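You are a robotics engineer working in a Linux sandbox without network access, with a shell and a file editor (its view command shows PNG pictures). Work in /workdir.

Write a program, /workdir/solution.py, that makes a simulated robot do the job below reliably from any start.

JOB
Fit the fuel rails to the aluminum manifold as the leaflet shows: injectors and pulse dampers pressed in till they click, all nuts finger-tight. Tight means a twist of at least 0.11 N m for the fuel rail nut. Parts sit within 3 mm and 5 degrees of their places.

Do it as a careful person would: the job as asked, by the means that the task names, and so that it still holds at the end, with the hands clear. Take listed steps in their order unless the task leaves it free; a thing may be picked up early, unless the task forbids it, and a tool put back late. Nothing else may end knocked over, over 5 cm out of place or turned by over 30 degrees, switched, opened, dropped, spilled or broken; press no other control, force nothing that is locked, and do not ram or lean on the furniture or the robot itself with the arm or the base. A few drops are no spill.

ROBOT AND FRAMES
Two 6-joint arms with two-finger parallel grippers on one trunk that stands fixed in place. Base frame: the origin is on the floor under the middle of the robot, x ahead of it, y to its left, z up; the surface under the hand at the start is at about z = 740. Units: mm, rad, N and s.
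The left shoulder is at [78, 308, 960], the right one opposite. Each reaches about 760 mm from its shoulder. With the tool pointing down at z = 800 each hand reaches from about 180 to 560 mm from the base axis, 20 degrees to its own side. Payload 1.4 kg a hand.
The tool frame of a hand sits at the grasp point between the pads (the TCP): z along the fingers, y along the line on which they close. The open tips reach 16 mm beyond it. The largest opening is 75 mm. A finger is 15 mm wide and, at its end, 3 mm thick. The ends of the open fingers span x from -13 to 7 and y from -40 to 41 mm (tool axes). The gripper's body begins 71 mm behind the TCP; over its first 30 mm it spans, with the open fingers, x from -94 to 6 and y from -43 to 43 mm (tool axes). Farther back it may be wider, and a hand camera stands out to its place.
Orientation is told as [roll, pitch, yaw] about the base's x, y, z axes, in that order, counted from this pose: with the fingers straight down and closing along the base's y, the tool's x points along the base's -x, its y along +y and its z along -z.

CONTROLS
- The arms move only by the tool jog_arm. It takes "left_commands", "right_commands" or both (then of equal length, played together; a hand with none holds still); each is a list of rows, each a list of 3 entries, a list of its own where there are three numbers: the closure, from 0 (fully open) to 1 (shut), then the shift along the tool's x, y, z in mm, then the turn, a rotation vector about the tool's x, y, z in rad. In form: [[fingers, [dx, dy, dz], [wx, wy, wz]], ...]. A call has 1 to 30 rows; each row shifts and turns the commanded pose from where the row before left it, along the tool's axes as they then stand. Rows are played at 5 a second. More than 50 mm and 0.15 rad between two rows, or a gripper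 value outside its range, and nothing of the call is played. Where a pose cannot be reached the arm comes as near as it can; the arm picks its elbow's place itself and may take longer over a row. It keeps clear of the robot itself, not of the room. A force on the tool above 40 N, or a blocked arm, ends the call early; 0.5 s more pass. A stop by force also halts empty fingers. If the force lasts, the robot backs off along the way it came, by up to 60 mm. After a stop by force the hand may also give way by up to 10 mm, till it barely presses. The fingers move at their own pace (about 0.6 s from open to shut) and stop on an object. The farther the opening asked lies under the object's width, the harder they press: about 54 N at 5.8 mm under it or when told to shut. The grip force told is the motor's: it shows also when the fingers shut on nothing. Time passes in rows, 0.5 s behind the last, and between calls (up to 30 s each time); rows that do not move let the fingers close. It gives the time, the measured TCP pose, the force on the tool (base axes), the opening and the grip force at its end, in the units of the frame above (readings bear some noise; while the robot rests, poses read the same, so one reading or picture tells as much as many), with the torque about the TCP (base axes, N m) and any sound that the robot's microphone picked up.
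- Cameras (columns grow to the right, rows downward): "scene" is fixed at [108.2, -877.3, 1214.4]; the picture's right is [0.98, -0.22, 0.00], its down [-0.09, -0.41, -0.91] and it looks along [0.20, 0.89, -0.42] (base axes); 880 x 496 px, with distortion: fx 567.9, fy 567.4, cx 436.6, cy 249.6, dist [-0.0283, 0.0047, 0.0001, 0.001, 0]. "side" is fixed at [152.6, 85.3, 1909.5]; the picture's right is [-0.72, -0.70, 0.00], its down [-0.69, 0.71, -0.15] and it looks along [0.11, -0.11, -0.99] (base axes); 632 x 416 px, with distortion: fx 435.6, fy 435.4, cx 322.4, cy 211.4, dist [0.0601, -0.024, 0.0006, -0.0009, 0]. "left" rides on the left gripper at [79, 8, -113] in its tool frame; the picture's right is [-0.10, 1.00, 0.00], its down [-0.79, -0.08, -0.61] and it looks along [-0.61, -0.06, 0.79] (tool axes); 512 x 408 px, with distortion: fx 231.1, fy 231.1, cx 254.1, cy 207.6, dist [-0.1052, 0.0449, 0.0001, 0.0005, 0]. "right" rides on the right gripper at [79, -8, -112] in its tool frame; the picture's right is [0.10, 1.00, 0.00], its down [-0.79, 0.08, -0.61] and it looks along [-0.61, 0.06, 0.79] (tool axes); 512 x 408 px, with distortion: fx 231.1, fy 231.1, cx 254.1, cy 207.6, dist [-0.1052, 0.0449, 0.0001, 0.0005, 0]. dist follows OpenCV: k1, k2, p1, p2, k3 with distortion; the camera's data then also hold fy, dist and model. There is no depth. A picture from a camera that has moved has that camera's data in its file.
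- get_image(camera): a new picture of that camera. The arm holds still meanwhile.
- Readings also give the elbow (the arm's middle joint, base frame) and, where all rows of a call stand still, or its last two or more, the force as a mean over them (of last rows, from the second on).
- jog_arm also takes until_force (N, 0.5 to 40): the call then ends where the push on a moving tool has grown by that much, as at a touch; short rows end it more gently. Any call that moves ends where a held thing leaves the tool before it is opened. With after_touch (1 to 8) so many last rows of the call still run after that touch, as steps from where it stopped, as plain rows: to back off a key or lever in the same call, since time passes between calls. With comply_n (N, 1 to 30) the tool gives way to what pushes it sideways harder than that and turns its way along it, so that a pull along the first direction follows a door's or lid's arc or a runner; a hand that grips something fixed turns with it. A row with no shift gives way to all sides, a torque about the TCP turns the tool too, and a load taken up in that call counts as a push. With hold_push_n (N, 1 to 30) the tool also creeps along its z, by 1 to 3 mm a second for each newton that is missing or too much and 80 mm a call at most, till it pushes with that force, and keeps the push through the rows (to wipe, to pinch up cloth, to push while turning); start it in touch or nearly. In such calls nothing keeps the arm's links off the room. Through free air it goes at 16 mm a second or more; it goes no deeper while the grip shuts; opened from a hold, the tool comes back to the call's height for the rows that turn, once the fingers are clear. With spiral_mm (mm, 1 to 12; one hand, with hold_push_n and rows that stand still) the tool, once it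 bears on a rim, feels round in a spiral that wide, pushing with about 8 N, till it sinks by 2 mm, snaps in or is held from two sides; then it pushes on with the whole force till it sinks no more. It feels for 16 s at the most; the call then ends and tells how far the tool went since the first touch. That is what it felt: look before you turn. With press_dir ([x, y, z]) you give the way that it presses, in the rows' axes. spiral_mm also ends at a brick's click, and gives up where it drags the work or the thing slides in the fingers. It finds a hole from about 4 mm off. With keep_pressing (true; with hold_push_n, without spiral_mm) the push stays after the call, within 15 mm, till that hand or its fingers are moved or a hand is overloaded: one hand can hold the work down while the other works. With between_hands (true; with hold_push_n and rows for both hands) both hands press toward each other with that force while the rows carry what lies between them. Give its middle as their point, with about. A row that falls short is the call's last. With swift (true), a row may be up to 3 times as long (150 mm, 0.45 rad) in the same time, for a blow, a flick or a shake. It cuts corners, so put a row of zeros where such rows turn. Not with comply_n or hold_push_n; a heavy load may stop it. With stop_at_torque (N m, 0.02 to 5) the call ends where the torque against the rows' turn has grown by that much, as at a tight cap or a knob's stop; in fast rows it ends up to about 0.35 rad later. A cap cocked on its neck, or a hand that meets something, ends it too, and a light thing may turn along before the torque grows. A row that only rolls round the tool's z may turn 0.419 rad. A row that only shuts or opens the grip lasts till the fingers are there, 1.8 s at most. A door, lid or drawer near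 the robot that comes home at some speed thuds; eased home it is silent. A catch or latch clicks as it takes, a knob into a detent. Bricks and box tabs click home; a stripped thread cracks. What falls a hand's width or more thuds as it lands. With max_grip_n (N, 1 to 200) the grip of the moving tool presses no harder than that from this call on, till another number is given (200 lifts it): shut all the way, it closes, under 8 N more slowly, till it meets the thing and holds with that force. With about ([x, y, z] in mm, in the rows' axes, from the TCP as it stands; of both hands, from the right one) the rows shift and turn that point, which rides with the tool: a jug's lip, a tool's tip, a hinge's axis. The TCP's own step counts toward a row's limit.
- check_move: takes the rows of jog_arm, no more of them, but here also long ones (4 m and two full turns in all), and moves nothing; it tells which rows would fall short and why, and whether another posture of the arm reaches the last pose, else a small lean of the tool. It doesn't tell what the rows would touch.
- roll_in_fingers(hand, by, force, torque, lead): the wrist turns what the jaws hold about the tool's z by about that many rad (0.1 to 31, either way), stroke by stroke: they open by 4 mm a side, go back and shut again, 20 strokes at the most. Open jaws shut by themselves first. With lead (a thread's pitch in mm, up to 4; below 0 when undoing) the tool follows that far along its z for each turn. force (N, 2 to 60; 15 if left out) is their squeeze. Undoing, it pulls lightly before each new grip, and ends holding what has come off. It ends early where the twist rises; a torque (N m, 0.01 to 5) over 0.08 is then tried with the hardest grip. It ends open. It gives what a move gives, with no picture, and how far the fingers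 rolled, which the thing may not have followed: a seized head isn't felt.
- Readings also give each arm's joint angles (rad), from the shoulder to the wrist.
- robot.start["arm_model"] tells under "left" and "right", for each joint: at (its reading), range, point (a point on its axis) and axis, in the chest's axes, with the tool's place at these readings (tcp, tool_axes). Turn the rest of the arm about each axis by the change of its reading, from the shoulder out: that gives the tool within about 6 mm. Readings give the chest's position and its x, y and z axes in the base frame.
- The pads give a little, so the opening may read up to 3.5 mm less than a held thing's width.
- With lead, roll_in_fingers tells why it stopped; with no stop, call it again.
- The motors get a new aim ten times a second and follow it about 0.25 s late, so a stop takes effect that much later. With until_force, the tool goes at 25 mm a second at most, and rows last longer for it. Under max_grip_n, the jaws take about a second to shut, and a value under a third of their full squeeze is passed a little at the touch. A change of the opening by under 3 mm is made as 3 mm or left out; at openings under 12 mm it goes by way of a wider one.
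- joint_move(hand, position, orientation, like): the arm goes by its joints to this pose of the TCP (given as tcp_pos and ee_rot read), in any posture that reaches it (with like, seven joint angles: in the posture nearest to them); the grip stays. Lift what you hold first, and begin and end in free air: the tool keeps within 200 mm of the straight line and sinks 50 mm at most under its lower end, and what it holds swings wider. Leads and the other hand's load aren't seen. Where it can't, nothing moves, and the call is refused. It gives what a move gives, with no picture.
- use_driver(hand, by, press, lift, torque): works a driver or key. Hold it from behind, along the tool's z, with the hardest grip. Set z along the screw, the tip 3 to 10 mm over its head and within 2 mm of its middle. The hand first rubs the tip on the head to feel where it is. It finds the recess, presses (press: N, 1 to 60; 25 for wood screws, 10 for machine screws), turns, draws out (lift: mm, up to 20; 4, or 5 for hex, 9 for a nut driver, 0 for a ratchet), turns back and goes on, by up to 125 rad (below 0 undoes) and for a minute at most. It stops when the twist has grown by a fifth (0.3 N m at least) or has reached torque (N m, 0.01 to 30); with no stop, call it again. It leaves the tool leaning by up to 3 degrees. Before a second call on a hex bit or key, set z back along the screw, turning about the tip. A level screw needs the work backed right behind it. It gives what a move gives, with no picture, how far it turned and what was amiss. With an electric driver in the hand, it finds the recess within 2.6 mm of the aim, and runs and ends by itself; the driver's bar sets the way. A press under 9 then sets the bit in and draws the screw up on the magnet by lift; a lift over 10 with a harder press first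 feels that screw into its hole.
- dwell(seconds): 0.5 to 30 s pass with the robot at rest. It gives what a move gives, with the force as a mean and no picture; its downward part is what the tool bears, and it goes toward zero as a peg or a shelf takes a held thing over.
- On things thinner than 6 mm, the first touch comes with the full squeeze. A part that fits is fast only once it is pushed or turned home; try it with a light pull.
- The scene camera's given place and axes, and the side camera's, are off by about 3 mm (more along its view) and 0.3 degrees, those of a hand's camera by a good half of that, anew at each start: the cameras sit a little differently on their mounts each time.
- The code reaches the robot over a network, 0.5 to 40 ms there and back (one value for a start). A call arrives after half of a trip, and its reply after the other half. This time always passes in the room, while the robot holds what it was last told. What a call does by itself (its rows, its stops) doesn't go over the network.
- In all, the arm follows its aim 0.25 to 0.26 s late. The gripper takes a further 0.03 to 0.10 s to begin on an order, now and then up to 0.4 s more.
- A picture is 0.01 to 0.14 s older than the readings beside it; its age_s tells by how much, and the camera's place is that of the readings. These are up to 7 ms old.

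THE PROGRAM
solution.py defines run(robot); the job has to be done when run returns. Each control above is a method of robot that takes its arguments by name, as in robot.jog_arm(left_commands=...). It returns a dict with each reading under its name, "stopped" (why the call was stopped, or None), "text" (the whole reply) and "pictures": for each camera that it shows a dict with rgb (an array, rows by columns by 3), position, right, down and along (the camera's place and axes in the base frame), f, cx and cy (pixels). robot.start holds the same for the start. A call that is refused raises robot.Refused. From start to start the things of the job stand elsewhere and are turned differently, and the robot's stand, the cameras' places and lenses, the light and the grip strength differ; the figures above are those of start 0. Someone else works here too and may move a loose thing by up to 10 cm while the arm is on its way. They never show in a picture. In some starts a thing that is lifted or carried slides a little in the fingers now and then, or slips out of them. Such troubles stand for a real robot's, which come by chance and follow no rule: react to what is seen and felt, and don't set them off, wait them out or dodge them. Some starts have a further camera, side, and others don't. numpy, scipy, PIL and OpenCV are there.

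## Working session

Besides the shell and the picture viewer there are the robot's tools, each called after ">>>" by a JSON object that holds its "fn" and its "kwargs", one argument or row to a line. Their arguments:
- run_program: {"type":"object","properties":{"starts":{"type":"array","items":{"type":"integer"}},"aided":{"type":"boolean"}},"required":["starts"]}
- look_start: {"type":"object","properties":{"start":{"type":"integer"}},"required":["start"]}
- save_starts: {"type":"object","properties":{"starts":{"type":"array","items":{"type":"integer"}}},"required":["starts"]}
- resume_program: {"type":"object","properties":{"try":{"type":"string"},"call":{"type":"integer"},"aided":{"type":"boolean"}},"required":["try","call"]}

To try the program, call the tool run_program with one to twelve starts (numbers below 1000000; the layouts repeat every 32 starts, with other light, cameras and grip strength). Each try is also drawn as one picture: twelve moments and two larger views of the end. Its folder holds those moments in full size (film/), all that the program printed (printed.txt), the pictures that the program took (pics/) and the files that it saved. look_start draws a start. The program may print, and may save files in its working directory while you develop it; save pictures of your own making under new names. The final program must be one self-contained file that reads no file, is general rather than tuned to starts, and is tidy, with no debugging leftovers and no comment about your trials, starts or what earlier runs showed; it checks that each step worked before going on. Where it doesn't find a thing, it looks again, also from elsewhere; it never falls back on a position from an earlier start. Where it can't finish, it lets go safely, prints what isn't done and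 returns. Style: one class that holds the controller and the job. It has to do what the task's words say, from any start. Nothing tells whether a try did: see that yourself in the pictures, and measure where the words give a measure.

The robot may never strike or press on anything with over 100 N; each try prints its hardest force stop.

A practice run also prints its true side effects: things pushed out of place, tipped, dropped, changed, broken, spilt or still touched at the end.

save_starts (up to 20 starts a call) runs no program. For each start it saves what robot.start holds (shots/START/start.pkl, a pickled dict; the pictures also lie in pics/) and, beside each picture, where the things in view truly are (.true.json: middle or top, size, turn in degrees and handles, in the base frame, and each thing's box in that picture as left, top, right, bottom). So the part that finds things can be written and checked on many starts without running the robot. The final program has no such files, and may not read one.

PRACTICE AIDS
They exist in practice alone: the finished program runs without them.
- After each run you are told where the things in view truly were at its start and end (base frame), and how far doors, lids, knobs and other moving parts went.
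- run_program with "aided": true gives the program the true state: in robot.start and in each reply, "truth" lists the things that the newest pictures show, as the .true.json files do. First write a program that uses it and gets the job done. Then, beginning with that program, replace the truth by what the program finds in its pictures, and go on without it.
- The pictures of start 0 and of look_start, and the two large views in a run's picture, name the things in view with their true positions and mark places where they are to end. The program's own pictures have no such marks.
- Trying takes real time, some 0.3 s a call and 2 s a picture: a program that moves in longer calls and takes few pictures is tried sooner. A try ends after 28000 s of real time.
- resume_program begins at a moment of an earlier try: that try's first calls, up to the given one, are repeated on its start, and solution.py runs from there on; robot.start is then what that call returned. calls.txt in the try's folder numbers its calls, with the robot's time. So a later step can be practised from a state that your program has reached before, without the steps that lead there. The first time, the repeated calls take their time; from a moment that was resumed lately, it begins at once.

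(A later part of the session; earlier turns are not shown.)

```bash
cd /workdir; sed -n 1,330p src/h_hand.py
```

```text
    # ----- Handling -----

    def stations(self, part):
        """The sites where a part can be set down to be taken anew."""
        kind, scene = part.kind, self.scene(without=[part])
        cells = np.array([(x, y, BENCH + 10.0) for x in range(230, 620, 15) for y in range(-540, 541, 15)])
        room = clearance(cells, scene, 90) - kind.shape.radius
        out = np.linalg.norm(cells[:, None, :2] - [shoulder(side)[:2] for side in SIDES.values()], axis=2)
        merit = np.minimum(room, 45) / 15 - np.abs(out.min(1) - 350) / 80 + 1.5 * (out.max(1) < 560)
        merit = np.where(room > 16, merit, -np.inf)
        sites = []
        for _ in range(3 if kind.name == "rail" else 9):
            if np.isinf(merit.max()):
                break
            spot = cells[merit.argmax()]
            merit[np.linalg.norm(cells - spot, axis=1) < 75] = -np.inf
            for rest, toll in zip(kind.rests, kind.tolls):
                T = resting(kind, rest, BENCH)
                T = shift(*-apply(T, kind.shape.middle)[:2], 0) @ T
                sites += [site(shift(*spot[:2], 0) @ yaw @ T, toll=toll)
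                          for yaw in SPINS[:1 if kind.round and abs(rest[2]) > 0.9 else None:2]]
        for T in self.sockets(kind) if kind.name == "injector" else ():
            if clearance(apply(T, [(0, 0, 30)]), scene, 30)[0] > 10:
                sites += [site(T @ yaw, COLLAR, 1.0, RACK) for yaw in SPINS[::2]]
        return sites

    def depth_of(self, part):
        """How far a loose part has to be lifted to be out of the hole that it stands in."""
        point = apply(part.pose, part.kind.shape.corners)
        point = point[point[:, 2].argmin()]
        return max(max(self.levels_at(point, 0)) - point[2], 0.0)

    def plan(self, part, seat, arm=None, makeshift=False):
        """The cost and the holds that bring a part to a seat, from where it lies or from the hand of an arm."""
        sites = [site(part.pose, self.depth_of(part), shunned=part.shunned),
                 site(self.manifold @ seat.place, seat.depth, anchor=seat, shunned=seat.shunned)]
        scene, more, held = self.scene(without=[part]), [], None
        if arm:
            held = int(arm is self.arms[1])
            more = [Record(tools=[arm.grasp], widths=[arm.opening], demerits=[0.0], plays=[min(PLAY, WIDEST - arm.opening)])]
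        elif makeshift:
            more = makeshift_grasps(self.arms, part, sites[0].depth, scene, self.random)
        cost, holds = plan_moves(self.arms, part.kind, sites, scene, more, held)
        if cost > (5 if arm else 9):
            cost, holds = plan_moves(self.arms, part.kind, sites + self.stations(part), scene, more, held)
        return cost, holds

    def confirm(self, part, view):
        """Refines a resting part's pose from a near picture, and gives the small move that it made."""
        kind, T, scene = part.kind, part.pose, self.scene(without=[part])
        found = fit([view], kind.shape, T, resting_prior(T), scene, (10, 7, 5, 3, 2, 2), most=300)
        merit = found.score * paint_shown(view, kind, found.pose, scene)[1]
        old, new = apply(T, kind.shape.middle), apply(found.pose, kind.shape.middle)
        log("   confirm", kind.name, round(merit, 2), round(found.score, 2), new - old)
        DEBUG.append((view, kind, found))
        if merit < 0.33 and not (self.doubt(part, view) and part.kind is kind and
                                 clearance(apply(part.pose, kind.spots), [(kind.shape, found.pose)]).max() < 1):
            raise Mishap("the part isn't where it was")
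        twist = swing(T[:3, 2], found.pose[:3, 2]) if kind.round else found.pose @ inverse(T)
        yaw = 0 if kind.round and abs(T[2, 2]) > 0.9 else turn_of(twist)[2]
        move = shift(new - old) @ turn(yaw * Z, old)
        part.pose = move @ T
        return move

    def measure_grasp(self, arm, view, doubt=1.0):
        """Finds how the held part sits in the fingers; gives whether it is seen there."""
        kind, tool = arm.held.kind, view.pose @ inverse(true_mount(arm))
        T = tool @ inverse(arm.grasp if doubt > 1 else arm.first_grasp)
        spread = np.array([2.5 * doubt, 0.7, 2.5 * doubt, 0.03, 0.1 * doubt, 0.03])
        prior = stiffness(spread[:3], spread[3:], tool[:3, :3])
        own = T[:3, 2] if kind.name == "injector" else T[:3, 0] * (kind.name == "rail")
        turns = np.linalg.inv(prior[3:, 3:]) + np.outer(own, own) * (0.1 * doubt) ** 2
        prior[3:, 3:] = np.linalg.inv(turns)
        prior, best = pivoted(prior, tool[:3, 3] - T[:3, 3]), None
        for attempt in range(8):
            step = self.random.normal(0, 1.5 * spread) * (attempt > 0)
            guess = tool @ shift(step[:3]) @ turn(step[3:]) @ inverse(arm.grasp)
            found = fit([view], kind.shape, guess, prior, self.scene(), (8, 5, 3, 2, 2), mean=T, most=300)
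            best = found if best is None or found.score > best.score else best
            if best.score > 0.55:
                break
        change = inverse(arm.grasp) @ inverse(best.pose) @ tool
        log("   grasp", attempt, round(best.score, 2), round(best.count), change[:3, 3], turn_of(change) * 57)
        DEBUG.append((view, kind, best))
        seen = best.score > 0.3 or best.score > 0.15 and np.linalg.norm(difference(best.pose, T) * [1, 1, 1, 30, 30, 30]) < 2
        if seen:
            arm.grasp = inverse(best.pose) @ tool
            if np.linalg.norm(difference(best.pose, T) * [1, 1, 1, 50, 50, 50]) > 3:
                arm.first_grasp = arm.grasp
        return seen

    def face(self, part, hold):
        """Brings the hand before a part that it is to take, as far open as there is room for; gives the picture from there."""
        arm, scene = hold.arm, self.scene(without=[part])
        angles = readings_for(arm, hold.pose @ hold.grasp @ np.array([shift(0, 0, -back) for back in (0, 15, STAND_OFF)]))
        plays = [play for play in (18, 15, 12, hold.play) if hold.play <= play <= max(WIDEST - hold.width, hold.play)]
        rooms = [room_for(arm, angles, scene, hold.width + play, horizon=4).min() for play in plays]
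        hold.play = next(play for play, room in zip(plays, rooms) if not room < rooms[-1] - 0.2)
        arm.closure = max(1 - (hold.width + hold.play) / WIDEST, 0.0)
        self.go(arm, angles[-1])
        return self.look(arm)

    def close_on(self, part, hold, target):
        """Comes in to the target and shuts the fingers on the part."""
        arm, way = hold.arm, target[:3, 2]
        arm.way_out = lambda: self.let_go(hold)
        self.glide(arm, self.settle(arm, target @ shift(0, 0, 7 - STAND_OFF), -7 * way, 1.5) @ target, speed=0.25)
        if np.linalg.norm((inverse(target) @ self.tool(arm))[:3, 3] * [1, 0.7, 0.5]) > 1.2:
            self.settle(arm, target, -8 * way, 1.1, tries=2)
        miss, part.worth = (inverse(target) @ self.tool(arm))[:3, 3], 0.1
        if miss[2] < -6:
            log("   blocked", miss)
            raise Mishap("the fingers don't get round the part")
        self.grip(arm, 0, max_grip_n=200)
        log("   shut", round(arm.opening, 1), round(hold.width, 1), round(hold.play), miss)
        if not -5 < arm.opening - hold.width < 2.5:
            raise Mishap("the fingers didn't meet the part as they should")
        arm.held, arm.grasp, part.worth = part, hold.grasp @ shift(miss[0], 0, miss[2]), 0.5

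    def take(self, part, hold):
        """Picks a part up as planned."""
        arm, target = hold.arm, hold.pose @ hold.grasp
        part.shunned.append((arm, target))
        view = self.face(part, hold)
        if shown(view, apply(part.pose, part.kind.spots), self.scene(without=[part])).mean() > 0.2:
            target = self.confirm(part, view) @ target
        self.close_on(part, hold, target)
        arm.source, arm.taken_at, arm.first_grasp, arm.tries, arm.way_out = hold, self.tool(arm), arm.grasp, 0, None
        self.glide(arm, shift(0, 0, hold.site.depth + HOVER) @ self.tool(arm))
        self.measure_grasp(arm, self.look(arm))

    def doubt(self, part, view):
        """Gives whether a picture shows a listed part anew; if it doesn't, the part has to be looked for."""
        part.worth = 0.1
        self.notice(view)
        shown_anew = part.worth > 0.1
        if not shown_anew and self.listed(part) and not self.inspect(part):
            self.leads.append(apply(part.pose, part.kind.shape.middle))
        return shown_anew

    def let_go(self, hold):
        """Opens the fingers and draws them back."""
        arm, tool = hold.arm, self.tool(hold.arm)
        if arm.held:
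            arm.held.pose, arm.held = tool @ inverse(arm.grasp), None
        arm.way_out = None
        self.grip(arm, hold.width + hold.play)
        self.glide(arm, tool @ shift(0, 0, -STAND_OFF))

    def put_back(self, arm):
        """Returns the held part to where it was taken."""
        part, hold = arm.held, arm.source
        self.go(arm, readings_for(arm, shift(0, 0, hold.site.depth + HOVER) @ arm.taken_at))
        self.settle(arm, shift(0, 0, hold.site.depth + 3) @ arm.taken_at, 6 * Z)
        self.glide(arm, arm.taken_at, speed=0.15)
        self.let_go(hold)
        self.doubt(part, self.look(arm))

    def lose(self, arm):
        """Notes that a part has left the fingers: it may be in the seat under it, else it has to be looked for."""
        part, arm.held = arm.held, None
        part.pose = self.tool(arm) @ inverse(arm.grasp)
        for seat in self.seats[part.kind.name]:
            if not (part.seat or seat.part) and np.hypot(*(self.manifold @ seat.place - part.pose)[:2, 3]) < 15:
                self.occupy(seat, part)
        if not part.seat:
            self.leads.append(apply(part.pose, part.kind.shape.middle))
            self.forget(part)

    def anchor_seen(self, view, anchor):
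        """How the picture shows the manifold or the board that a site belongs to moved from its listed pose."""
        if anchor is None:
            return np.eye(4)
        shape, T = next(((board.shape, T) for board, T in self.boards if board is anchor), (MANIFOLD, self.manifold))
        scene = [thing for thing in self.scene() if thing[0] is not shape] + self.loads()
        tilt = 0.01 if shape is MANIFOLD else 0.003
        found = fit([view], shape, T, stiffness([4, 4, 2], [tilt, tilt, 0.01]), scene, (8, 5, 3, 2, 2), most=900)
        if found.score < 0.45:
            wider = fit([view], shape, T, stiffness([15, 15, 2], [tilt, tilt, 0.06]), scene, (24, 16, 10, 6, 4, 3, 2, 2))
            found = max(found, wider, key=lambda found: found.score)
        log("   anchor", round(found.score, 2), round(found.count), difference(found.pose, T) * [1, 1, 1, 57, 57, 57])
        DEBUG.append((view, Record(shape=shape, name="anchor"), found))
        if found.score < (0.35 if shape is MANIFOLD else 0.2):
            if found.count < 25:
                return np.eye(4)
            self.remedy = self.seek_manifold if shape is MANIFOLD else self.survey
            raise Mishap("the place for the part isn't where it was")
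        if found.score > 0.45 and np.linalg.norm(difference(found.pose, T) * [1, 1, 0, 0, 0, 120]) > 6:
            if shape is MANIFOLD:
                self.move_manifold(found.pose)
            self.boards = [(board, levelled(found.pose) if board is anchor else U) for board, U in self.boards]
            raise Mishap("the place for the part has moved")
        return found.pose @ inverse(T)

    def sight(self, hold):
        """Measures the held part and its site in one picture; gives the pose that the part is to take."""
        arm = hold.arm
        view = self.look(arm)
        move = self.anchor_seen(view, hold.site.anchor)
        if not (self.measure_grasp(arm, view) or self.measure_grasp(arm, view, 2.5)):
            raise Mishap("the part isn't seen in the fingers")
        return move @ hold.pose

    def offset(self, arm, place):
        """How far the held part's foot stands from a place."""
        return (self.tool(arm) @ inverse(arm.grasp) - place)[:3, 3]

    def rise(self, arm, place, height):
        """Lifts the hand straight up till its part would be so high over a place."""
        self.glide(arm, shift(0, 0, max(height - self.offset(arm, place)[2], 1)) @ self.tool(arm))

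    def withdraw(self, hold, place):
        """Lifts the held part off its site after a mishap; one that sticks there is let go."""
        arm, depth = hold.arm, hold.site.depth
        for _ in range(2):
            if arm.held and self.attempt(self.rise, arm, place, depth + HOVER) and self.offset(arm, place)[2] > depth + 3:
                return
        if arm.held:
            self.lose(arm)
        self.let_go(hold)

    def hover(self, hold):
        """Carries the held part to just above its site, and gives the pose that it is to take there."""
        arm = hold.arm
        self.go(arm, readings_for(arm, shift(0, 0, hold.site.depth + HOVER) @ hold.pose @ arm.grasp))
        place = self.sight(hold)
        arm.way_out = lambda: self.withdraw(hold, place)
        return place

    def seek(self, hold, place, low, is_in, reach, tries):
        """Sets the held part on the mouth of its site, each time where that most likely is, till it is found in.

        It is let down to the height low. Reach is how near it has to come.
        """
        arm, depth, touches, errors = hold.arm, hold.site.depth, [], [0 * Z]
        sight = unit((place - place @ arm.grasp @ arm.mount)[:3, 3])
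        for _ in range(tries):
            step = likeliest(sight, touches, reach, 0.6 + 0.4 * arm.tries) - np.clip(np.mean(errors, axis=0), -3, 3)
            aim = shift(step) @ place @ arm.grasp
            aim = self.settle(arm, shift(0, 0, depth + 3) @ aim, 6 * Z, 0.7, inverse(arm.grasp)[:3, 3]) @ aim
            for _ in range(2):
                self.glide(arm, shift(0, 0, low) @ aim, speed=0.1)
                if self.offset(arm, place)[2] < depth + 2:
                    break
            touches.append(self.offset(arm, place) * [1, 1, 0])
            errors.append(touches[-1] - step)
            A = np.array([unit(sight * [1, 1, 0]), np.cross(Z, unit(sight * [1, 1, 0])), Z])
            log("   peck", len(touches), round(sight[2], 2), A @ step, A @ self.offset(arm, place) - depth * Z, arm.force)
            if is_in(aim):
                log("   IN", arm.held.kind.name, len(touches), A @ self.offset(arm, place) - depth * Z)
                return
            self.rise(arm, place, depth + 7)
        raise Mishap("the part doesn't go into its place")

    def wriggle(self, arm, goal, down, aside):
        """Bears down on the held part and urges it round in a circle, so that its chamfers can guide it.

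        A rail is also rocked about the line of its tabs.
        """
        foot, ways = inverse(arm.grasp)[:3, 3], np.vstack([np.zeros(3), SPINS[::3, :3, 0], SPINS[:6:3, :3, 0], np.zeros((2, 3))])
        rock = 0.05 * ways[:, 1] * (arm.held.kind.name == "rail")
        goals = [goal @ inverse(arm.grasp) @ turn(angle * X, np.array([0, -24, 29.6])) @ arm.grasp for angle in rock]
        self.bear(arm, goals, aside * ways - down * Z, foot)

    def lower(self, hold, place, bottom=-1.5):
        """Feels the held part into the mouth of its site and lets it down as far as it goes freely."""
        arm, depth = hold.arm, hold.site.depth
        inside = depth - (6.5 if arm.held.kind.name == "rail" else 3.5 if arm.held.kind.name == "damper" else 5)

        def is_in(aim):
            if inside - 0.5 < self.offset(arm, place)[2] < depth - 1.5:
                self.glide(arm, shift(0, 0, inside - 6.5) @ aim, speed=0.1)
                log("      deeper", self.offset(arm, place) - depth * Z, arm.force)
            for aside in (2.5, 4.0) if arm.held.kind.name != "injector" else ():
                if self.offset(arm, place)[2] > inside - 0.5 and np.hypot(*self.offset(arm, place)[:2]) < 4:
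                    self.wriggle(arm, shift(0, 0, depth - 3) @ aim, 5, aside)
                    log("      wriggle", self.offset(arm, place) - depth * Z, arm.force)
            off = self.offset(arm, place)
            return off[2] < inside and np.hypot(*off[:2]) < 6

        if depth:
            self.seek(hold, place, inside - 3, is_in, 1.6, 8)
        here = self.tool(arm) if depth else place @ arm.grasp
        for height in (24, 11, bottom) if depth > 30 else (bottom,):
            self.glide(arm, shift(0, 0, height + (place @ arm.grasp - here)[2, 3]) @ here, speed=0.15)
            if self.offset(arm, place)[2] > height + 4:
                break
        log("   down", difference(self.tool(arm) @ inverse(arm.grasp), place) * [1, 1, 1, 57, 57, 57], arm.force)

    def press(self, arm, place, most):
        """Pushes the held part down, harder and harder till it clicks, and eases off; gives how high it stayed."""
        here, foot, clicks = self.tool(arm), inverse(arm.grasp)[:3, 3], self.clicks
        for low in np.arange(0, most, 8.0):
            self.bear(arm, [here] * 4, np.outer(low + np.array([3, 6, 8, 8]), -Z), foot)
            height = self.offset(arm, place)[2]
            log("   press", low + 8, round(height, 1), difference(self.tool(arm), here) * [1, 1, 1, 57, 57, 57], arm.force)
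            if self.clicks > clicks:
                break
        self.bear(arm, [here] * 4, np.outer([0.6 * low, 0.3 * low, 1, 1], -Z), foot)
        return height

    def holds_fast(self, arm):
        """Whether the held part withstands a light pull."""
        here, foot = self.tool(arm), inverse(arm.grasp)[:3, 3]
        self.bear(arm, [here] * 5, np.outer([2, 4, 6, 6, 6], Z), foot)
        risen = (self.tool(arm) - here)[2, 3]
        self.glide(arm, here, speed=0.15)
        log("   pull", risen)
        return risen < 4.5

    def click_in(self, arm, place):
        """Presses the held injector or damper in till it clicks."""
        clicks = self.clicks
        try:
            self.press(arm, place, 32)
        except Mishap:
            if not arm.held:
                raise
        if self.clicks == clicks and not (self.offset(arm, place)[2] < 3 and self.holds_fast(arm)):
            raise Mishap("the part doesn't click")

    def push_rail_down(self, arm, place):
        """Presses the cups of the held rail onto the injectors."""
        for allowed in (-0.5, 1.5, 3.0):
            if self.press(arm, place, 16) < allowed:
                return
            self.wriggle(arm, self.tool(arm), 9, 4)
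            log("      wriggle", self.offset(arm, place), arm.force)
        raise Mishap("the rail doesn't sit on the injectors")
```

```bash
cd /workdir; sed -n 330,630p src/h_hand.py; cat src/z_dev.py
```

```text
        raise Mishap("the rail doesn't sit on the injectors")

    def screw(self, arm, angle):
        """Turns the held nut clockwise about its axis, bearing down on it."""
        here = self.tool(arm)
        centre = apply(here @ inverse(arm.grasp), 0 * Z)
        self.glide(arm, *[turn(-yaw * Z, centre) @ here for yaw in np.linspace(0, angle, 8)[1:]], speed=0.6, push=4.0)

    def start_nut(self, hold):
        """Sets a nut on the tip of its stud and turns it till the thread has caught it."""
        arm, place, depth = hold.arm, self.manifold @ hold.site.anchor.place, hold.site.depth
        start, width, _ = self.stroke_of(arm, place, arm.grasp, self.scene())
        log("RANGE", np.degrees([start, width]))
        if width < 0.5:
            raise Mishap("the nut can't be turned in this grasp")

        def is_in(aim):
            self.screw(arm, 0.5)
            return self.holds_fast(arm)

        hold.pose = place @ spin(2, start)
        self.seek(hold, self.hover(hold), depth - 4.3, is_in, 1.0, 14)
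        if width > 0.9:
            self.screw(arm, width - 0.7)

    def install(self, hold):
        """Puts the held part into its seat. An injector is only stood there, a nut only started."""
        arm, part, seat, clicks = hold.arm, hold.arm.held, hold.site.anchor, self.clicks
        seat.shunned.append((arm, hold.pose @ arm.grasp))
        if part.kind.name == "nut":
            self.start_nut(hold)
        else:
            place = self.hover(hold)
            self.lower(hold, place, 2.0 if part.kind.name == "injector" else -1.5)
            if part.kind.name == "spacer" and self.offset(arm, place)[2] > seat.depth - 12:
                raise Mishap("the spacer doesn't go down")
            if part.kind.name == "rail":
                self.push_rail_down(arm, place)
            if part.kind.name == "damper" and self.clicks == clicks:
                self.click_in(arm, place)
            seat.done = part.kind.name == "damper" or part.kind.name == "injector" and self.clicks > clicks
        arm.held = None
        self.occupy(seat, part)
        self.let_go(hold)

    def leave(self, hold):
        """Sets the held part down at a station."""
        part, place = hold.arm.held, self.hover(hold)
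        self.lower(hold, place)
        self.let_go(hold)
        part.pose, part.shunned = place, []

    def occupy(self, seat, part):
        part.pose, part.seat, seat.part, seat.shunned = self.manifold @ seat.place, seat, part, []

    def vacate(self, seat):
        """Notes that a part has left its seat, and where to look for it."""
        self.forget(seat.part)
        self.leads.append(seat.part.pose[:3, 3])
        seat.part, seat.shunned = None, []

    # ----- Checking and pressing home -----

    def sight_seated(self, seat, view):
        """Finds how the part of a seat stands, and gives how the picture shows the manifold moved."""
        part, kind, move = seat.part, seat.part.kind, self.anchor_seen(view, seat)
        place, scene = move @ self.manifold @ seat.place, self.scene(without=[part])
        tilt, twist = 0.01 if kind.name == "nut" else 0.04, 0.6 * (kind.name == "injector")
        prior = stiffness([0.8, 0.8, 1.5 if twist else 3], [tilt, tilt, 0.01 + twist / 2])
        found = max((fit([view], kind.pinched, place @ shift(0, 0, height) @ spin(2, yaw), prior, scene, (5, 4, 3, 2, 2), most=400)
                     for height in seat.heights for yaw in np.unique(np.linspace(-twist, twist, 7))), key=lambda found: found.score)
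        share, painted = paint_shown(view, kind, found.pose, scene)
        off = inverse(place) @ found.pose
        log("   seated", kind.name, np.array([found.score, share, painted]), difference(found.pose, place) * [1, 1, 1, 57, 57, 57])
        DEBUG.append((view, Record(shape=kind.pinched, name=kind.name), found))
        if share > 0.1 and painted * (0.3 + found.score) < 0.2:
            self.vacate(seat)
            raise Mishap(f"the {kind.name} isn't in its place")
        part.pose = (self.manifold @ seat.place @ shift(0, 0, np.clip(off[2, 3], seat.heights[0], seat.heights[-1]))
                     @ spin(2, heading(off[:3, 0]) * bool(twist)))
        return move

    def finish(self, seat):
        """Looks at a part that was put into its seat, and presses it home unless it is there."""
        part, place, name = seat.part, self.manifold @ seat.place, seat.part.kind.name

        def demerit(ways):
            if name == "injector":
                return 5 * np.abs(ways @ self.manifold[:3, 0]) + 2 * (1 - ways[:, 2])
            return 6 * np.abs(ways[:, 2] - 0.6)

        view = self.look_at(part, apply(place, (6, 0, 45) if name == "injector" else part.kind.shape.middle),
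                            (200, 250) if name == "rail" else (140, 190), demerit,
                            sorted(self.arms, key=lambda arm: np.linalg.norm(arm.tool[:3, 3] - place[:3, 3])))
        if not view:
            raise Mishap(f"the {name} can't be seen in its place")
        self.sight_seated(seat, view)
        if not (name == "spacer" or name == "rail" and (part.pose - place)[2, 3] < 2.5):
            self.press_home(seat)
        seat.done, part.pose = True, place

    def press_home(self, seat):
        """Takes a part that stands loosely in its seat anew, turns it the right way and presses it in."""
        part, kind, place = seat.part, seat.part.kind, self.manifold @ seat.place
        sites = [site(part.pose), site(place, anchor=seat, shunned=seat.shunned, width=ACROSS_PLUG * (kind.name == "injector"))]
        holds = plan_moves(self.arms, kind, sites, self.scene(without=[part]))[1]
        if not holds:
            part.seat, seat.part = None, None
            raise Mishap(f"the {kind.name} can't be pressed as it stands")
        hold, arm = holds[0], holds[0].arm
        log("PRESS", tell(hold))
        seat.shunned.append((arm, holds[1].pose @ hold.grasp))
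        move = self.anchor_seen(self.face(part, hold), seat)
        self.close_on(part, hold, move @ hold.pose @ hold.grasp)
        for _ in range(3 * (kind.name == "injector")):
            here = self.tool(arm)
            error = heading((inverse(move @ place) @ here @ inverse(arm.grasp))[:3, 0])
            log("   yaw", np.degrees(error).round(1))
            if abs(error) > 0.012:
                self.glide(arm, *[turn(-share * error * Z, apply(here @ inverse(arm.grasp), 0 * Z)) @ here for share in (0.5, 1)])
        (self.push_rail_down if kind.name == "rail" else self.click_in)(arm, move @ place)
        seat.done, arm.held = True, None
        self.let_go(hold)

    # ----- Tightening -----

    def stroke_of(self, arm, place, grasp, scene):
        """The widest turn of the hand about a nut's axis: the heading that it starts from, its width and its strain."""
        yaws = np.radians(np.arange(0, 360, 5))
        angles = readings_for(arm, np.array([shift(0, 0, up) @ place for up in (0, 25)])[:, None] @ spin(2, yaws) @ grasp)
        free = (slack(arm, angles) > 0.035).all(0) & (angles[0, :, 2] > -1.05)
        if free.any():
            free[free] = room_for(arm, angles[0, free], scene, NUT_GAP, horizon=4) > 1
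        runs = [list(rows) for able, rows in itertools.groupby(range(144), lambda k: free[k % 72]) if able]
        rows = np.array(max(runs, key=len, default=[0]))
        steps = min(len(rows) - 1, 36)
        steps -= steps % 12 if steps >= 12 else 0
        strains = np.convolve(np.nan_to_num(strain(arm, angles[0, rows % 72])), np.ones(steps + 1) / (steps + 1), "valid")
        return np.radians(5 * rows[strains.argmin() + steps]), np.radians(5 * steps), strains.min()

    def plan_strokes(self, seat):
        """The best way to turn the nut of a seat."""
        place = self.manifold @ seat.place @ shift(0, 0, seat.heights[0])
        scene, ways = self.scene(without=[seat.part]), []
        for arm, grasp in itertools.product(self.arms, TURNING_GRASPS):
            start, width, demerit = self.stroke_of(arm, place, grasp, scene)
            demerit += 0.5 * np.arccos(-grasp[2, 2]) + sum(np.exp(-((grasp - T)[:3, :3] ** 2).sum() / 0.05)
                                                           for other, T in seat.shunned if other is arm)
            if width > 0.6:
                ways.append((demerit + 3 / width, Record(arm=arm, grasp=grasp, start=start, width=width)))
        if not ways:
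            raise Mishap("no hand can turn the nut")
        return min(ways, key=lambda way: way[0])[1]

    def tighten(self, seat):
        """Runs a nut down its stud, stroke by stroke, till it is so tight that the fingers ride up its corners."""
        way = self.plan_strokes(seat)
        arm, end, firm = way.arm, way.start - way.width, 0
        log("STROKES", arm.name, np.degrees([way.start, way.width, np.arcsin(way.grasp[2, 0])]))
        seat.shunned.append((arm, way.grasp))
        place, turned = self.manifold @ seat.place, np.inf

        def at(yaw, up=0.0):
            return shift(0, 0, up) @ place @ spin(2, yaw) @ way.grasp

        def back_off():
            self.grip(arm, NUT_GAP, max_grip_n=200)
            self.glide(arm, shift(0, 0, 22) @ self.tool(arm))

        arm.closure = 1 - NUT_GAP / WIDEST
        self.go(arm, readings_for(arm, at(way.start, 22)))
        arm.way_out = back_off
        for stroke in range(int(70 / max(way.width, 1.0))):
            if turned > 8:
                place, turned = self.sight_seated(seat, self.look(arm)) @ seat.part.pose, 0.0
            left = (seat.part.pose[2, 3] - BENCH - TAB_TOP) - turned * PITCH / (2 * np.pi)
            miss = (at(way.start) - self.tool(arm))[:3, 3]
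            if np.linalg.norm(miss) > 1.8:
                self.settle(arm, at(way.start), 4 * Z, 1.2)
            self.grip(arm, 0, max_grip_n=NUT_GRIP)
            if not 10 < arm.opening < 15.8:
                raise Mishap("the fingers didn't meet the nut as they should")
            openings, drop = [arm.opening], min(way.width * PITCH / (2 * np.pi), max(left, 0))
            yaws = np.linspace(way.start, end, int(np.ceil(way.width / 0.36)) + 1)
            for leg in [yaws[1:]] if left > 1.3 else yaws[1:, None]:
                self.glide(arm, *[at(yaw, -drop * (way.start - yaw) / way.width) for yaw in leg], speed=0.8,
                           push=3.0 * (left > 6.5))
                openings.append(arm.opening)
                if left <= 1.3 and arm.opening > min(openings) + 0.55:
                    firm += 1
                    break
            log("   stroke", stroke, round(left, 1), miss, np.array(openings), arm.moment[2])
            if firm == 2:
                break
            self.grip(arm, NUT_GAP)
            place, turned = shift(0, 0, -drop) @ place, turned + way.width
            self.glide(arm, *[at(yaw) for yaw in yaws[yaws > leg[-1]][::-1]], speed=1.0)
            self.learn_lag(arm, readings_for(arm, at(way.start - 0.2)))
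        arm.way_out = None
        back_off()
        self.sight_seated(seat, self.look(arm))
        if firm < 2 or seat.part.pose[2, 3] - BENCH - TAB_TOP > 2:
            raise Mishap("the nut isn't tight")
        seat.done = True

    # ----- The steps of the leaflet -----

    def fetch(self, kind, seat):
        """Picks up the part that is best brought to a seat."""
        if self.leads or not self.loose(kind):
            self.search(kind)
        for part in self.loose(kind):
            if part.worth < {"damper": np.inf, "nut": 0.45}.get(kind.name, 0.15) and not part.seen_from.any():
                self.inspect(part)
        for makeshift in (False, True, True):
            plans = [(self.plan(part, seat, makeshift=makeshift), part) for part in self.loose(kind)]
            plans = [(cost + 3 * len(part.shunned), holds, part) for (cost, holds), part in plans if holds]
            if plans:
                cost, holds, part = min(plans, key=lambda plan: plan[0])
                log("PLAN", kind.name, np.array([plan[0] for plan in plans]), " | ".join(map(tell, holds)))
                if len(part.shunned) >= 4:
                    self.forget(part)
                    raise Mishap("the part can't be picked up")
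                return self.take(part, holds[0])
        for part in self.loose(kind):
            self.inspect(part)
        self.search(kind)
        raise Mishap("no part is within reach")

    def deliver(self, arm, seat):
        """Brings the held part to its seat, or to the next station on its way there."""
        cost, holds = self.plan(arm.held, seat, arm)
        log("PLAN", round(cost, 1), " | ".join(map(tell, holds)))
        arm.tries += 1
        if not holds or arm.tries > 3:
            self.put_back(arm)
        elif len(holds) == 1:
            self.install(holds[0])
        else:
            self.leave(holds[0])

    def fill(self, kind, seat):
        """Works at a seat till it is done, going on from wherever a mishap leaves things."""
        for _ in range(24):
            if self.reply["clock"] > PATIENCE:
                raise Mishap("time is up")
            arm = next((arm for arm in self.arms if arm.held), None)
            if self.remedy:
                self.remedy = None if self.attempt(self.remedy) else self.remedy
            elif arm:
                self.attempt(self.deliver, arm, seat)
            elif seat.part:
                self.attempt(self.tighten if kind.name == "nut" else self.finish, seat)
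            else:
                self.attempt(self.fetch, kind, seat)
            if seat.done:
                log("DONE", kind.name)
                return
        raise Mishap(self.trouble)

    def get_bearings(self):
        """Finds the manifold, learns the arms' errors by it, and finds all else on the bench."""
        views = self.fixed_views(fresh=False)
        for arm in self.arms:
            self.fit_mount(arm)
        if not self.find_manifold(views):
            self.seek_manifold()
        self.fixtures = [(wedge(420), self.manifold @ shift(140, 0, 0))]
        for arm in self.arms:
            views += self.calibrate(arm)[::2]
            if len(arm.sightings) < 4:
                raise Mishap("the manifold isn't seen from the hands")
        self.find_leaflet(views)
        self.survey()

    def assemble(self):
        self.get_bearings()
        HOOK[0](self, "bearings")
        for name, row in self.seats.items():
            for seat in row:
                self.fill(self.kinds[name], seat)
            HOOK[0](self, name)

    def run(self):
        """Does the job as far as it can be done, and ends with the hands empty and clear."""
        if not self.attempt(self.assemble):
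            left = {name: sum(not seat.done for seat in row) for name, row in self.seats.items()}
            print(f"Not done ({self.trouble}):", ", ".join(f"{count} x {name}" for name, count in left.items() if count))
        for arm in self.arms:
            if arm.held:
                self.attempt(self.put_back, arm)
            self.attempt(self.park, arm)


def run(robot):
    Job(robot).run()


import pickle, sys, time, os
DEBUG = []
T0 = time.time()
JOB = [None]
HOOK = [lambda *a: 0]


def tell(h):
    T=h.pose@h.grasp;a=h.site.anchor
    return f"{h.arm.name[0]}@{'rack' if a is RACK else 'seat' if a else ''}{h.pose[:2,3].round().astype(int)} t{np.degrees(np.arccos(np.clip(h.pose[2,2],-1,1))):.0f} l{np.degrees(np.arccos(-T[2,2])):.0f} w{h.width:.1f}"
np.set_printoptions(precision=2, suppress=True, linewidth=170)


def log(*words):
    job = JOB[0]
    print("%4.0f #%d" % (job.reply["clock"] if job else 0, getattr(getattr(job, "robot", 0), "calls", 0)), *words, flush=True)


def keep(view):
    view.number = JOB[0].robot.calls
    os.makedirs("views", exist_ok=True)
    slim = {k: x for k, x in vars(view).items() if k not in ("likeness", "own", "arm", "image")}
    slim.update(name=view.arm.name, errors=view.arm.errors.copy(), mount=view.arm.mount, side=view.arm.side,
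                jpg=cv2.imencode(".png", np.clip(view.image + 0.5, 0, 255).astype(np.uint8))[1])
    pickle.dump(slim, open("views/%d.pkl" % view.number, "wb"))
```

```bash
cd /workdir; cat exp.py; cat spy.py; cat seg.sh lg.sh; cat t7.py; cat make_final.py; cat stub.py; cat ed.py
```

```text
from spy import *
LIMIT=3100
FAR=(9,14,4,5,27,0)
class J(Job):
    def attempt(s,*a):
        try: r=Job.attempt(s,*a)
        except Exception: traceback.print_exc();r=False;s.bad=getattr(s,'bad',0)+3
        s.bad=getattr(s,'bad',0)+(not r)
        if s.bad>16: raise KeyboardInterrupt
        return r
    def sight_seated(s,seat,view):
        p=(s.manifold@seat.place)[:3,3]
        for t in s.robot.truth or []:
            if seat.part.kind.name in t['name'] and ('nut' in t['name'])==(seat.part.kind.name=='nut') and np.hypot(*(np.array(t['centre'][:2])-p[:2]))<25: log('   TRUE',t['name'],t['centre'],t['foot_top_z'],t['yaw'],t['tilt'])
        return Job.sight_seated(s,seat,view)
    def plan(s,part,seat,arm=None,makeshift=False):
        c,h=Job.plan(s,part,seat,arm,makeshift)
        return c+(30 if part.kind.name=='damper' and not arm and part.pose[2,2]>.8 and not getattr(part,'mine',0) else 0),h
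    def take(s,part,hold): part.mine=1;Job.take(s,part,hold)
    def assemble(s):
        s.get_bearings();checkpoint(s,'bearings');k=int(start_no() not in FAR)
        for name,row in s.seats.items():
            n=len(row)//2
            for seat in row[k*n:k*n+n]: s.fill(s.kinds[name],seat)
            checkpoint(s,name)
def run(robot):
    j=J(Spy(robot));core.JOB[0]=j;core.DEBUG=Dbg()
    try: j.run()
    except Exception: traceback.print_exc()
    log('END',round(time.time()-core.T0),'s real',round(time.process_time()),'s cpu')
from dev import *
import core,os,traceback,re
cv2.setNumThreads(1)
STD=re.compile(r'^(clock|left_|right_|chest|left joints allow|right joints allow)|joints allow a turn')
END=[time.time()+900]
class Spy:
    def __init__(s,robot,calls=0): s.robot=robot;s.start=robot.start;s.Refused=robot.Refused;s.calls=calls;s.truth=robot.start.get('truth')
    def __getattr__(s,name):
        def f(**k):
            s.calls+=1
            if time.time()>END[0]: raise KeyboardInterrupt
            try: r=getattr(s.robot,name)(**k)
            except s.Refused as e: core.log('REFUSED',name,e);raise
            if r.get('truth'): s.truth=r['truth']
            t=' / '.join(l for l in r['text'].split('\n') if l.strip() and not STD.search(l))
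            t=re.sub(r"( / )?stops so far: \d+( / )?","",t)
            if name!="get_image" and t: core.log(name,r['stopped'],'>>',t[:420])
            return r
        return f
class P(pickle.Pickler):
    def persistent_id(s,o): return s.ids.get(id(o))
def consts(j): return {**{'kind'+n:k for n,k in j.kinds.items()},'RACK':RACK,'TRAY':TRAY}
def checkpoint(j,tag=''):
    with open(f'state{j.robot.calls}.pkl','wb') as f:
        p=P(f);p.ids={id(o):n for n,o in consts(j).items()};p.dump({k:v for k,v in vars(j).items() if k not in('robot','kinds','reply')})
    core.log('CHECKPOINT',j.robot.calls,tag)
def restore(robot,run,call,cls=None):
    j=(cls or Job).__new__(cls or Job);j.kinds=part_kinds();u=pickle.Unpickler(open(f'/workdir/runs/{run}/state{call}.pkl','rb'));u.persistent_load=consts(j).get
    vars(j).update(u.load());j.reply={'clock':0};core.JOB[0]=j
    if robot is not None: j.robot=Spy(robot,call);j.reply=robot.start
    return j
def start_no(): return int(re.findall(r'start(\d+)',os.getcwd())[-1])
class Dbg(list):
    "saves each fit as a small picture instead of keeping it"
    def append(s,item):
        v,k,f=item;os.makedirs('fits',exist_ok=True);n=len(os.listdir('fits'))
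        big=k.name in('anchor','rail');box=(0,0,512,300) if big else around(v,apply(f.pose,k.shape.middle),60)
        im=draw(v,[(k.shape,f.pose)],f=1.5 if big else 3,box=box) if not big else draw(v,[(k.shape,f.pose)],f=2,box=box)
        cv2.imwrite(f'fits/{v.number}_{n}_{k.name}.png',im[...,::-1])
def truth(j,name,cam='scene'):
    j.robot.get_image(camera=cam)
    return [t for t in j.robot.truth if name in t['name']]
#!/bin/sh
# seg.sh RUN START from to [width]
awk -v a=$3 -v b=$4 '{s=$0; sub(/^ *[0-9]+ #/,"",s); n=s+0} /^ *[0-9]+ #/ && n>=a && n<=b' runs/$1_start$2/out.txt | grep -v "None >> stops so far: [0-9]*$" | sed 's/  */ /g' | cut -c1-${5:-170}; echo
#!/bin/sh
# lg.sh RUN : short account of each start
for d in runs/$1_start*; do echo "== $d $(grep -c DONE $d/out.txt) done; $(tail -1 $d/out.txt | cut -c1-80)"; grep -E "MISHAP|Not done|Error|WATCHDOG|REFUSED|thud|crack" $d/out.txt | cut -c1-${2:-130} | head -${3:-14}; done
from spy import *
TR=pickle.load(open('truth.pkl','rb'))
def world(n,base=('016_start0',92)):
    "a job with the true layout n"
    j=restore(None,*base);s=pickle.load(open(f'shots/{n}/start.pkl','rb'));j.robot=Record(start=s,calls=0);lg=core.log;core.log=lambda *a:0
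    j.seats=seats();j.parts=[];j.manifold=None;V=j.fixed_views(False);j.find_manifold(V);j.manifold=shift(*(j.manifold[:2,3]/50).round()*50,740)
    for v in V: v.wood=wood_tint(v)
    j.find_leaflet(V);core.log=lg
    j.boards=[(b,j.manifold@shift(*b.usual,0)) for b in (RACK,TRAY)];j.parts=[]
    for t in TR[n]:
        k=j.kinds[[x for x in ('injector','spacer','nut','damper','rail') if x in t['name']][0]]
        if t['tilt']<20: T=spin(2,np.radians(t['yaw']));z=t['foot_top_z'][0]
        elif t['tilt']>160: T=spin(0,np.pi);z=t['foot_top_z'][1]
        else:
            T=resting(k,k.rests[1] if k.name=='injector' else k.rests[-1],740);z=T[2,3]
            if k.name=='injector': T=spin(2,np.radians(t['yaw'])-heading(T[:3,0]))@T
        T[2,3]=z;T[:2,3]+=np.array(t['centre'][:2])-apply(T,k.shape.middle)[:2]
        j.parts.append(Record(kind=k,pose=T,seat=None,shunned=[],merit=1,worth=1))
    for i,(b,T) in enumerate(j.boards):
        for d in sorted(itertools.product(range(-30,31,6),repeat=2),key=lambda d:np.hypot(*d)):
            U=shift(*d,0)@T
            if min(clearance(apply(p.pose,p.kind.spots),[(b.shape,U)]).min() for p in j.parts if apply(p.pose,p.kind.shape.corners)[:,2].min()<741)>3: j.boards[i]=(b,U);break
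    return j
def draw_world(j,f=1.2,marks=()):
    im=np.full((int(620*f),int(1300*f),3),60,np.uint8);px=lambda p:np.int32(np.c_[650-p[:,1],760-p[:,0]]*f)
    for s,T in sorted(j.scene(),key=lambda x:-x[0].radius):
        for o in s.solids: cv2.fillConvexPoly(im,cv2.convexHull(px(apply(T,o.corners))),list(PAINTS.values())[o.paint])
    for m in marks: cv2.circle(im,tuple(map(int,px(m[None])[0])),int(45*f),(255,255,0),1)
    return im
if __name__=='__main__':
  for n in eval(sys.argv[1]):
    j=world(n);out=[];t=time.time()
    for name in sys.argv[2].split(','):
        k=j.kinds[name]
        for other in j.kinds:
            if other==name: break
            for s in j.seats[other]:
                if s.part is None:
                    p=(j.loose(j.kinds[other]) or [None])[0]
                    if p: p.pose=j.manifold@s.place;p.seat=s;s.part=p
        for s in j.seats[name]:
            if not j.loose(k): break
            (c,H),p=min(((j.plan(p,s),p) for p in j.loose(k)),key=lambda x:x[0][0])
            if not H: (c,H),p=min(((j.plan(p,s,makeshift=True),p) for p in j.loose(k)),key=lambda x:x[0][0]);out.append('m')
            out.append(f'{c:.0f}' if H else f'INF{apply(p.pose,k.shape.middle)[:2].round()}{j.seats[name].index(s) if 0 else ""}')
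            p.pose=j.manifold@s.place;p.seat=s;s.part=p
        out.append('|')
    print(n,j.manifold[:2,3],*out,f'{time.time()-t:.0f}s',flush=True)
import glob,re,sys
src=''.join(open(f).read() for f in sorted(glob.glob('/workdir/src/*.py')) if 'z_dev' not in f)
out=[l for l in src.split('\n') if not re.match(r'\s*(log\(|keep\(|DEBUG\.append|HOOK\[0\]|fits\[0\]\.rivals)',l)]
s='\n'.join(out).rstrip()+'\n';compile(s,'final','exec');open(sys.argv[1] if len(sys.argv)>1 else '/workdir/final.py','w').write(s);print(len(out),'lines')
import sys,os,threading,time,re
os.environ['OMP_NUM_THREADS']='1';os.environ['OPENBLAS_NUM_THREADS']='1'
sys.path.insert(0,'/workdir')
def run(robot):
    sys.stdout=sys.stderr=open('out.txt','w')
    src=open('/workdir/exp.py').read();limit=int((re.findall(r'LIMIT=(\d+)',src) or [900])[0])
    t=threading.Timer(limit+120,lambda:os._exit(3));t.daemon=True;t.start()
    g={};exec(src,g);sys.modules['spy'].END[0]=time.time()+limit
    try: g['run'](robot)
    except KeyboardInterrupt: print('WATCHDOG')
    finally: t.cancel();sys.stdout.flush()
def sub(f,a,b):
    f='/workdir/src/'+f if '/' not in f else f
    s=open(f).read();assert s.count(a)==1,(s.count(a),a);open(f,'w').write(s.replace(a,b))
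def between(f,a,b,new):
    "replace from the start of a up to (not including) b"
    f='/workdir/src/'+f if '/' not in f else f
    s=open(f).read();assert s.count(a)==1,(s.count(a),a);i=s.index(a);j=s.index(b,i+len(a)) if b else len(s);open(f,'w').write(s[:i]+new+s[j:])
```

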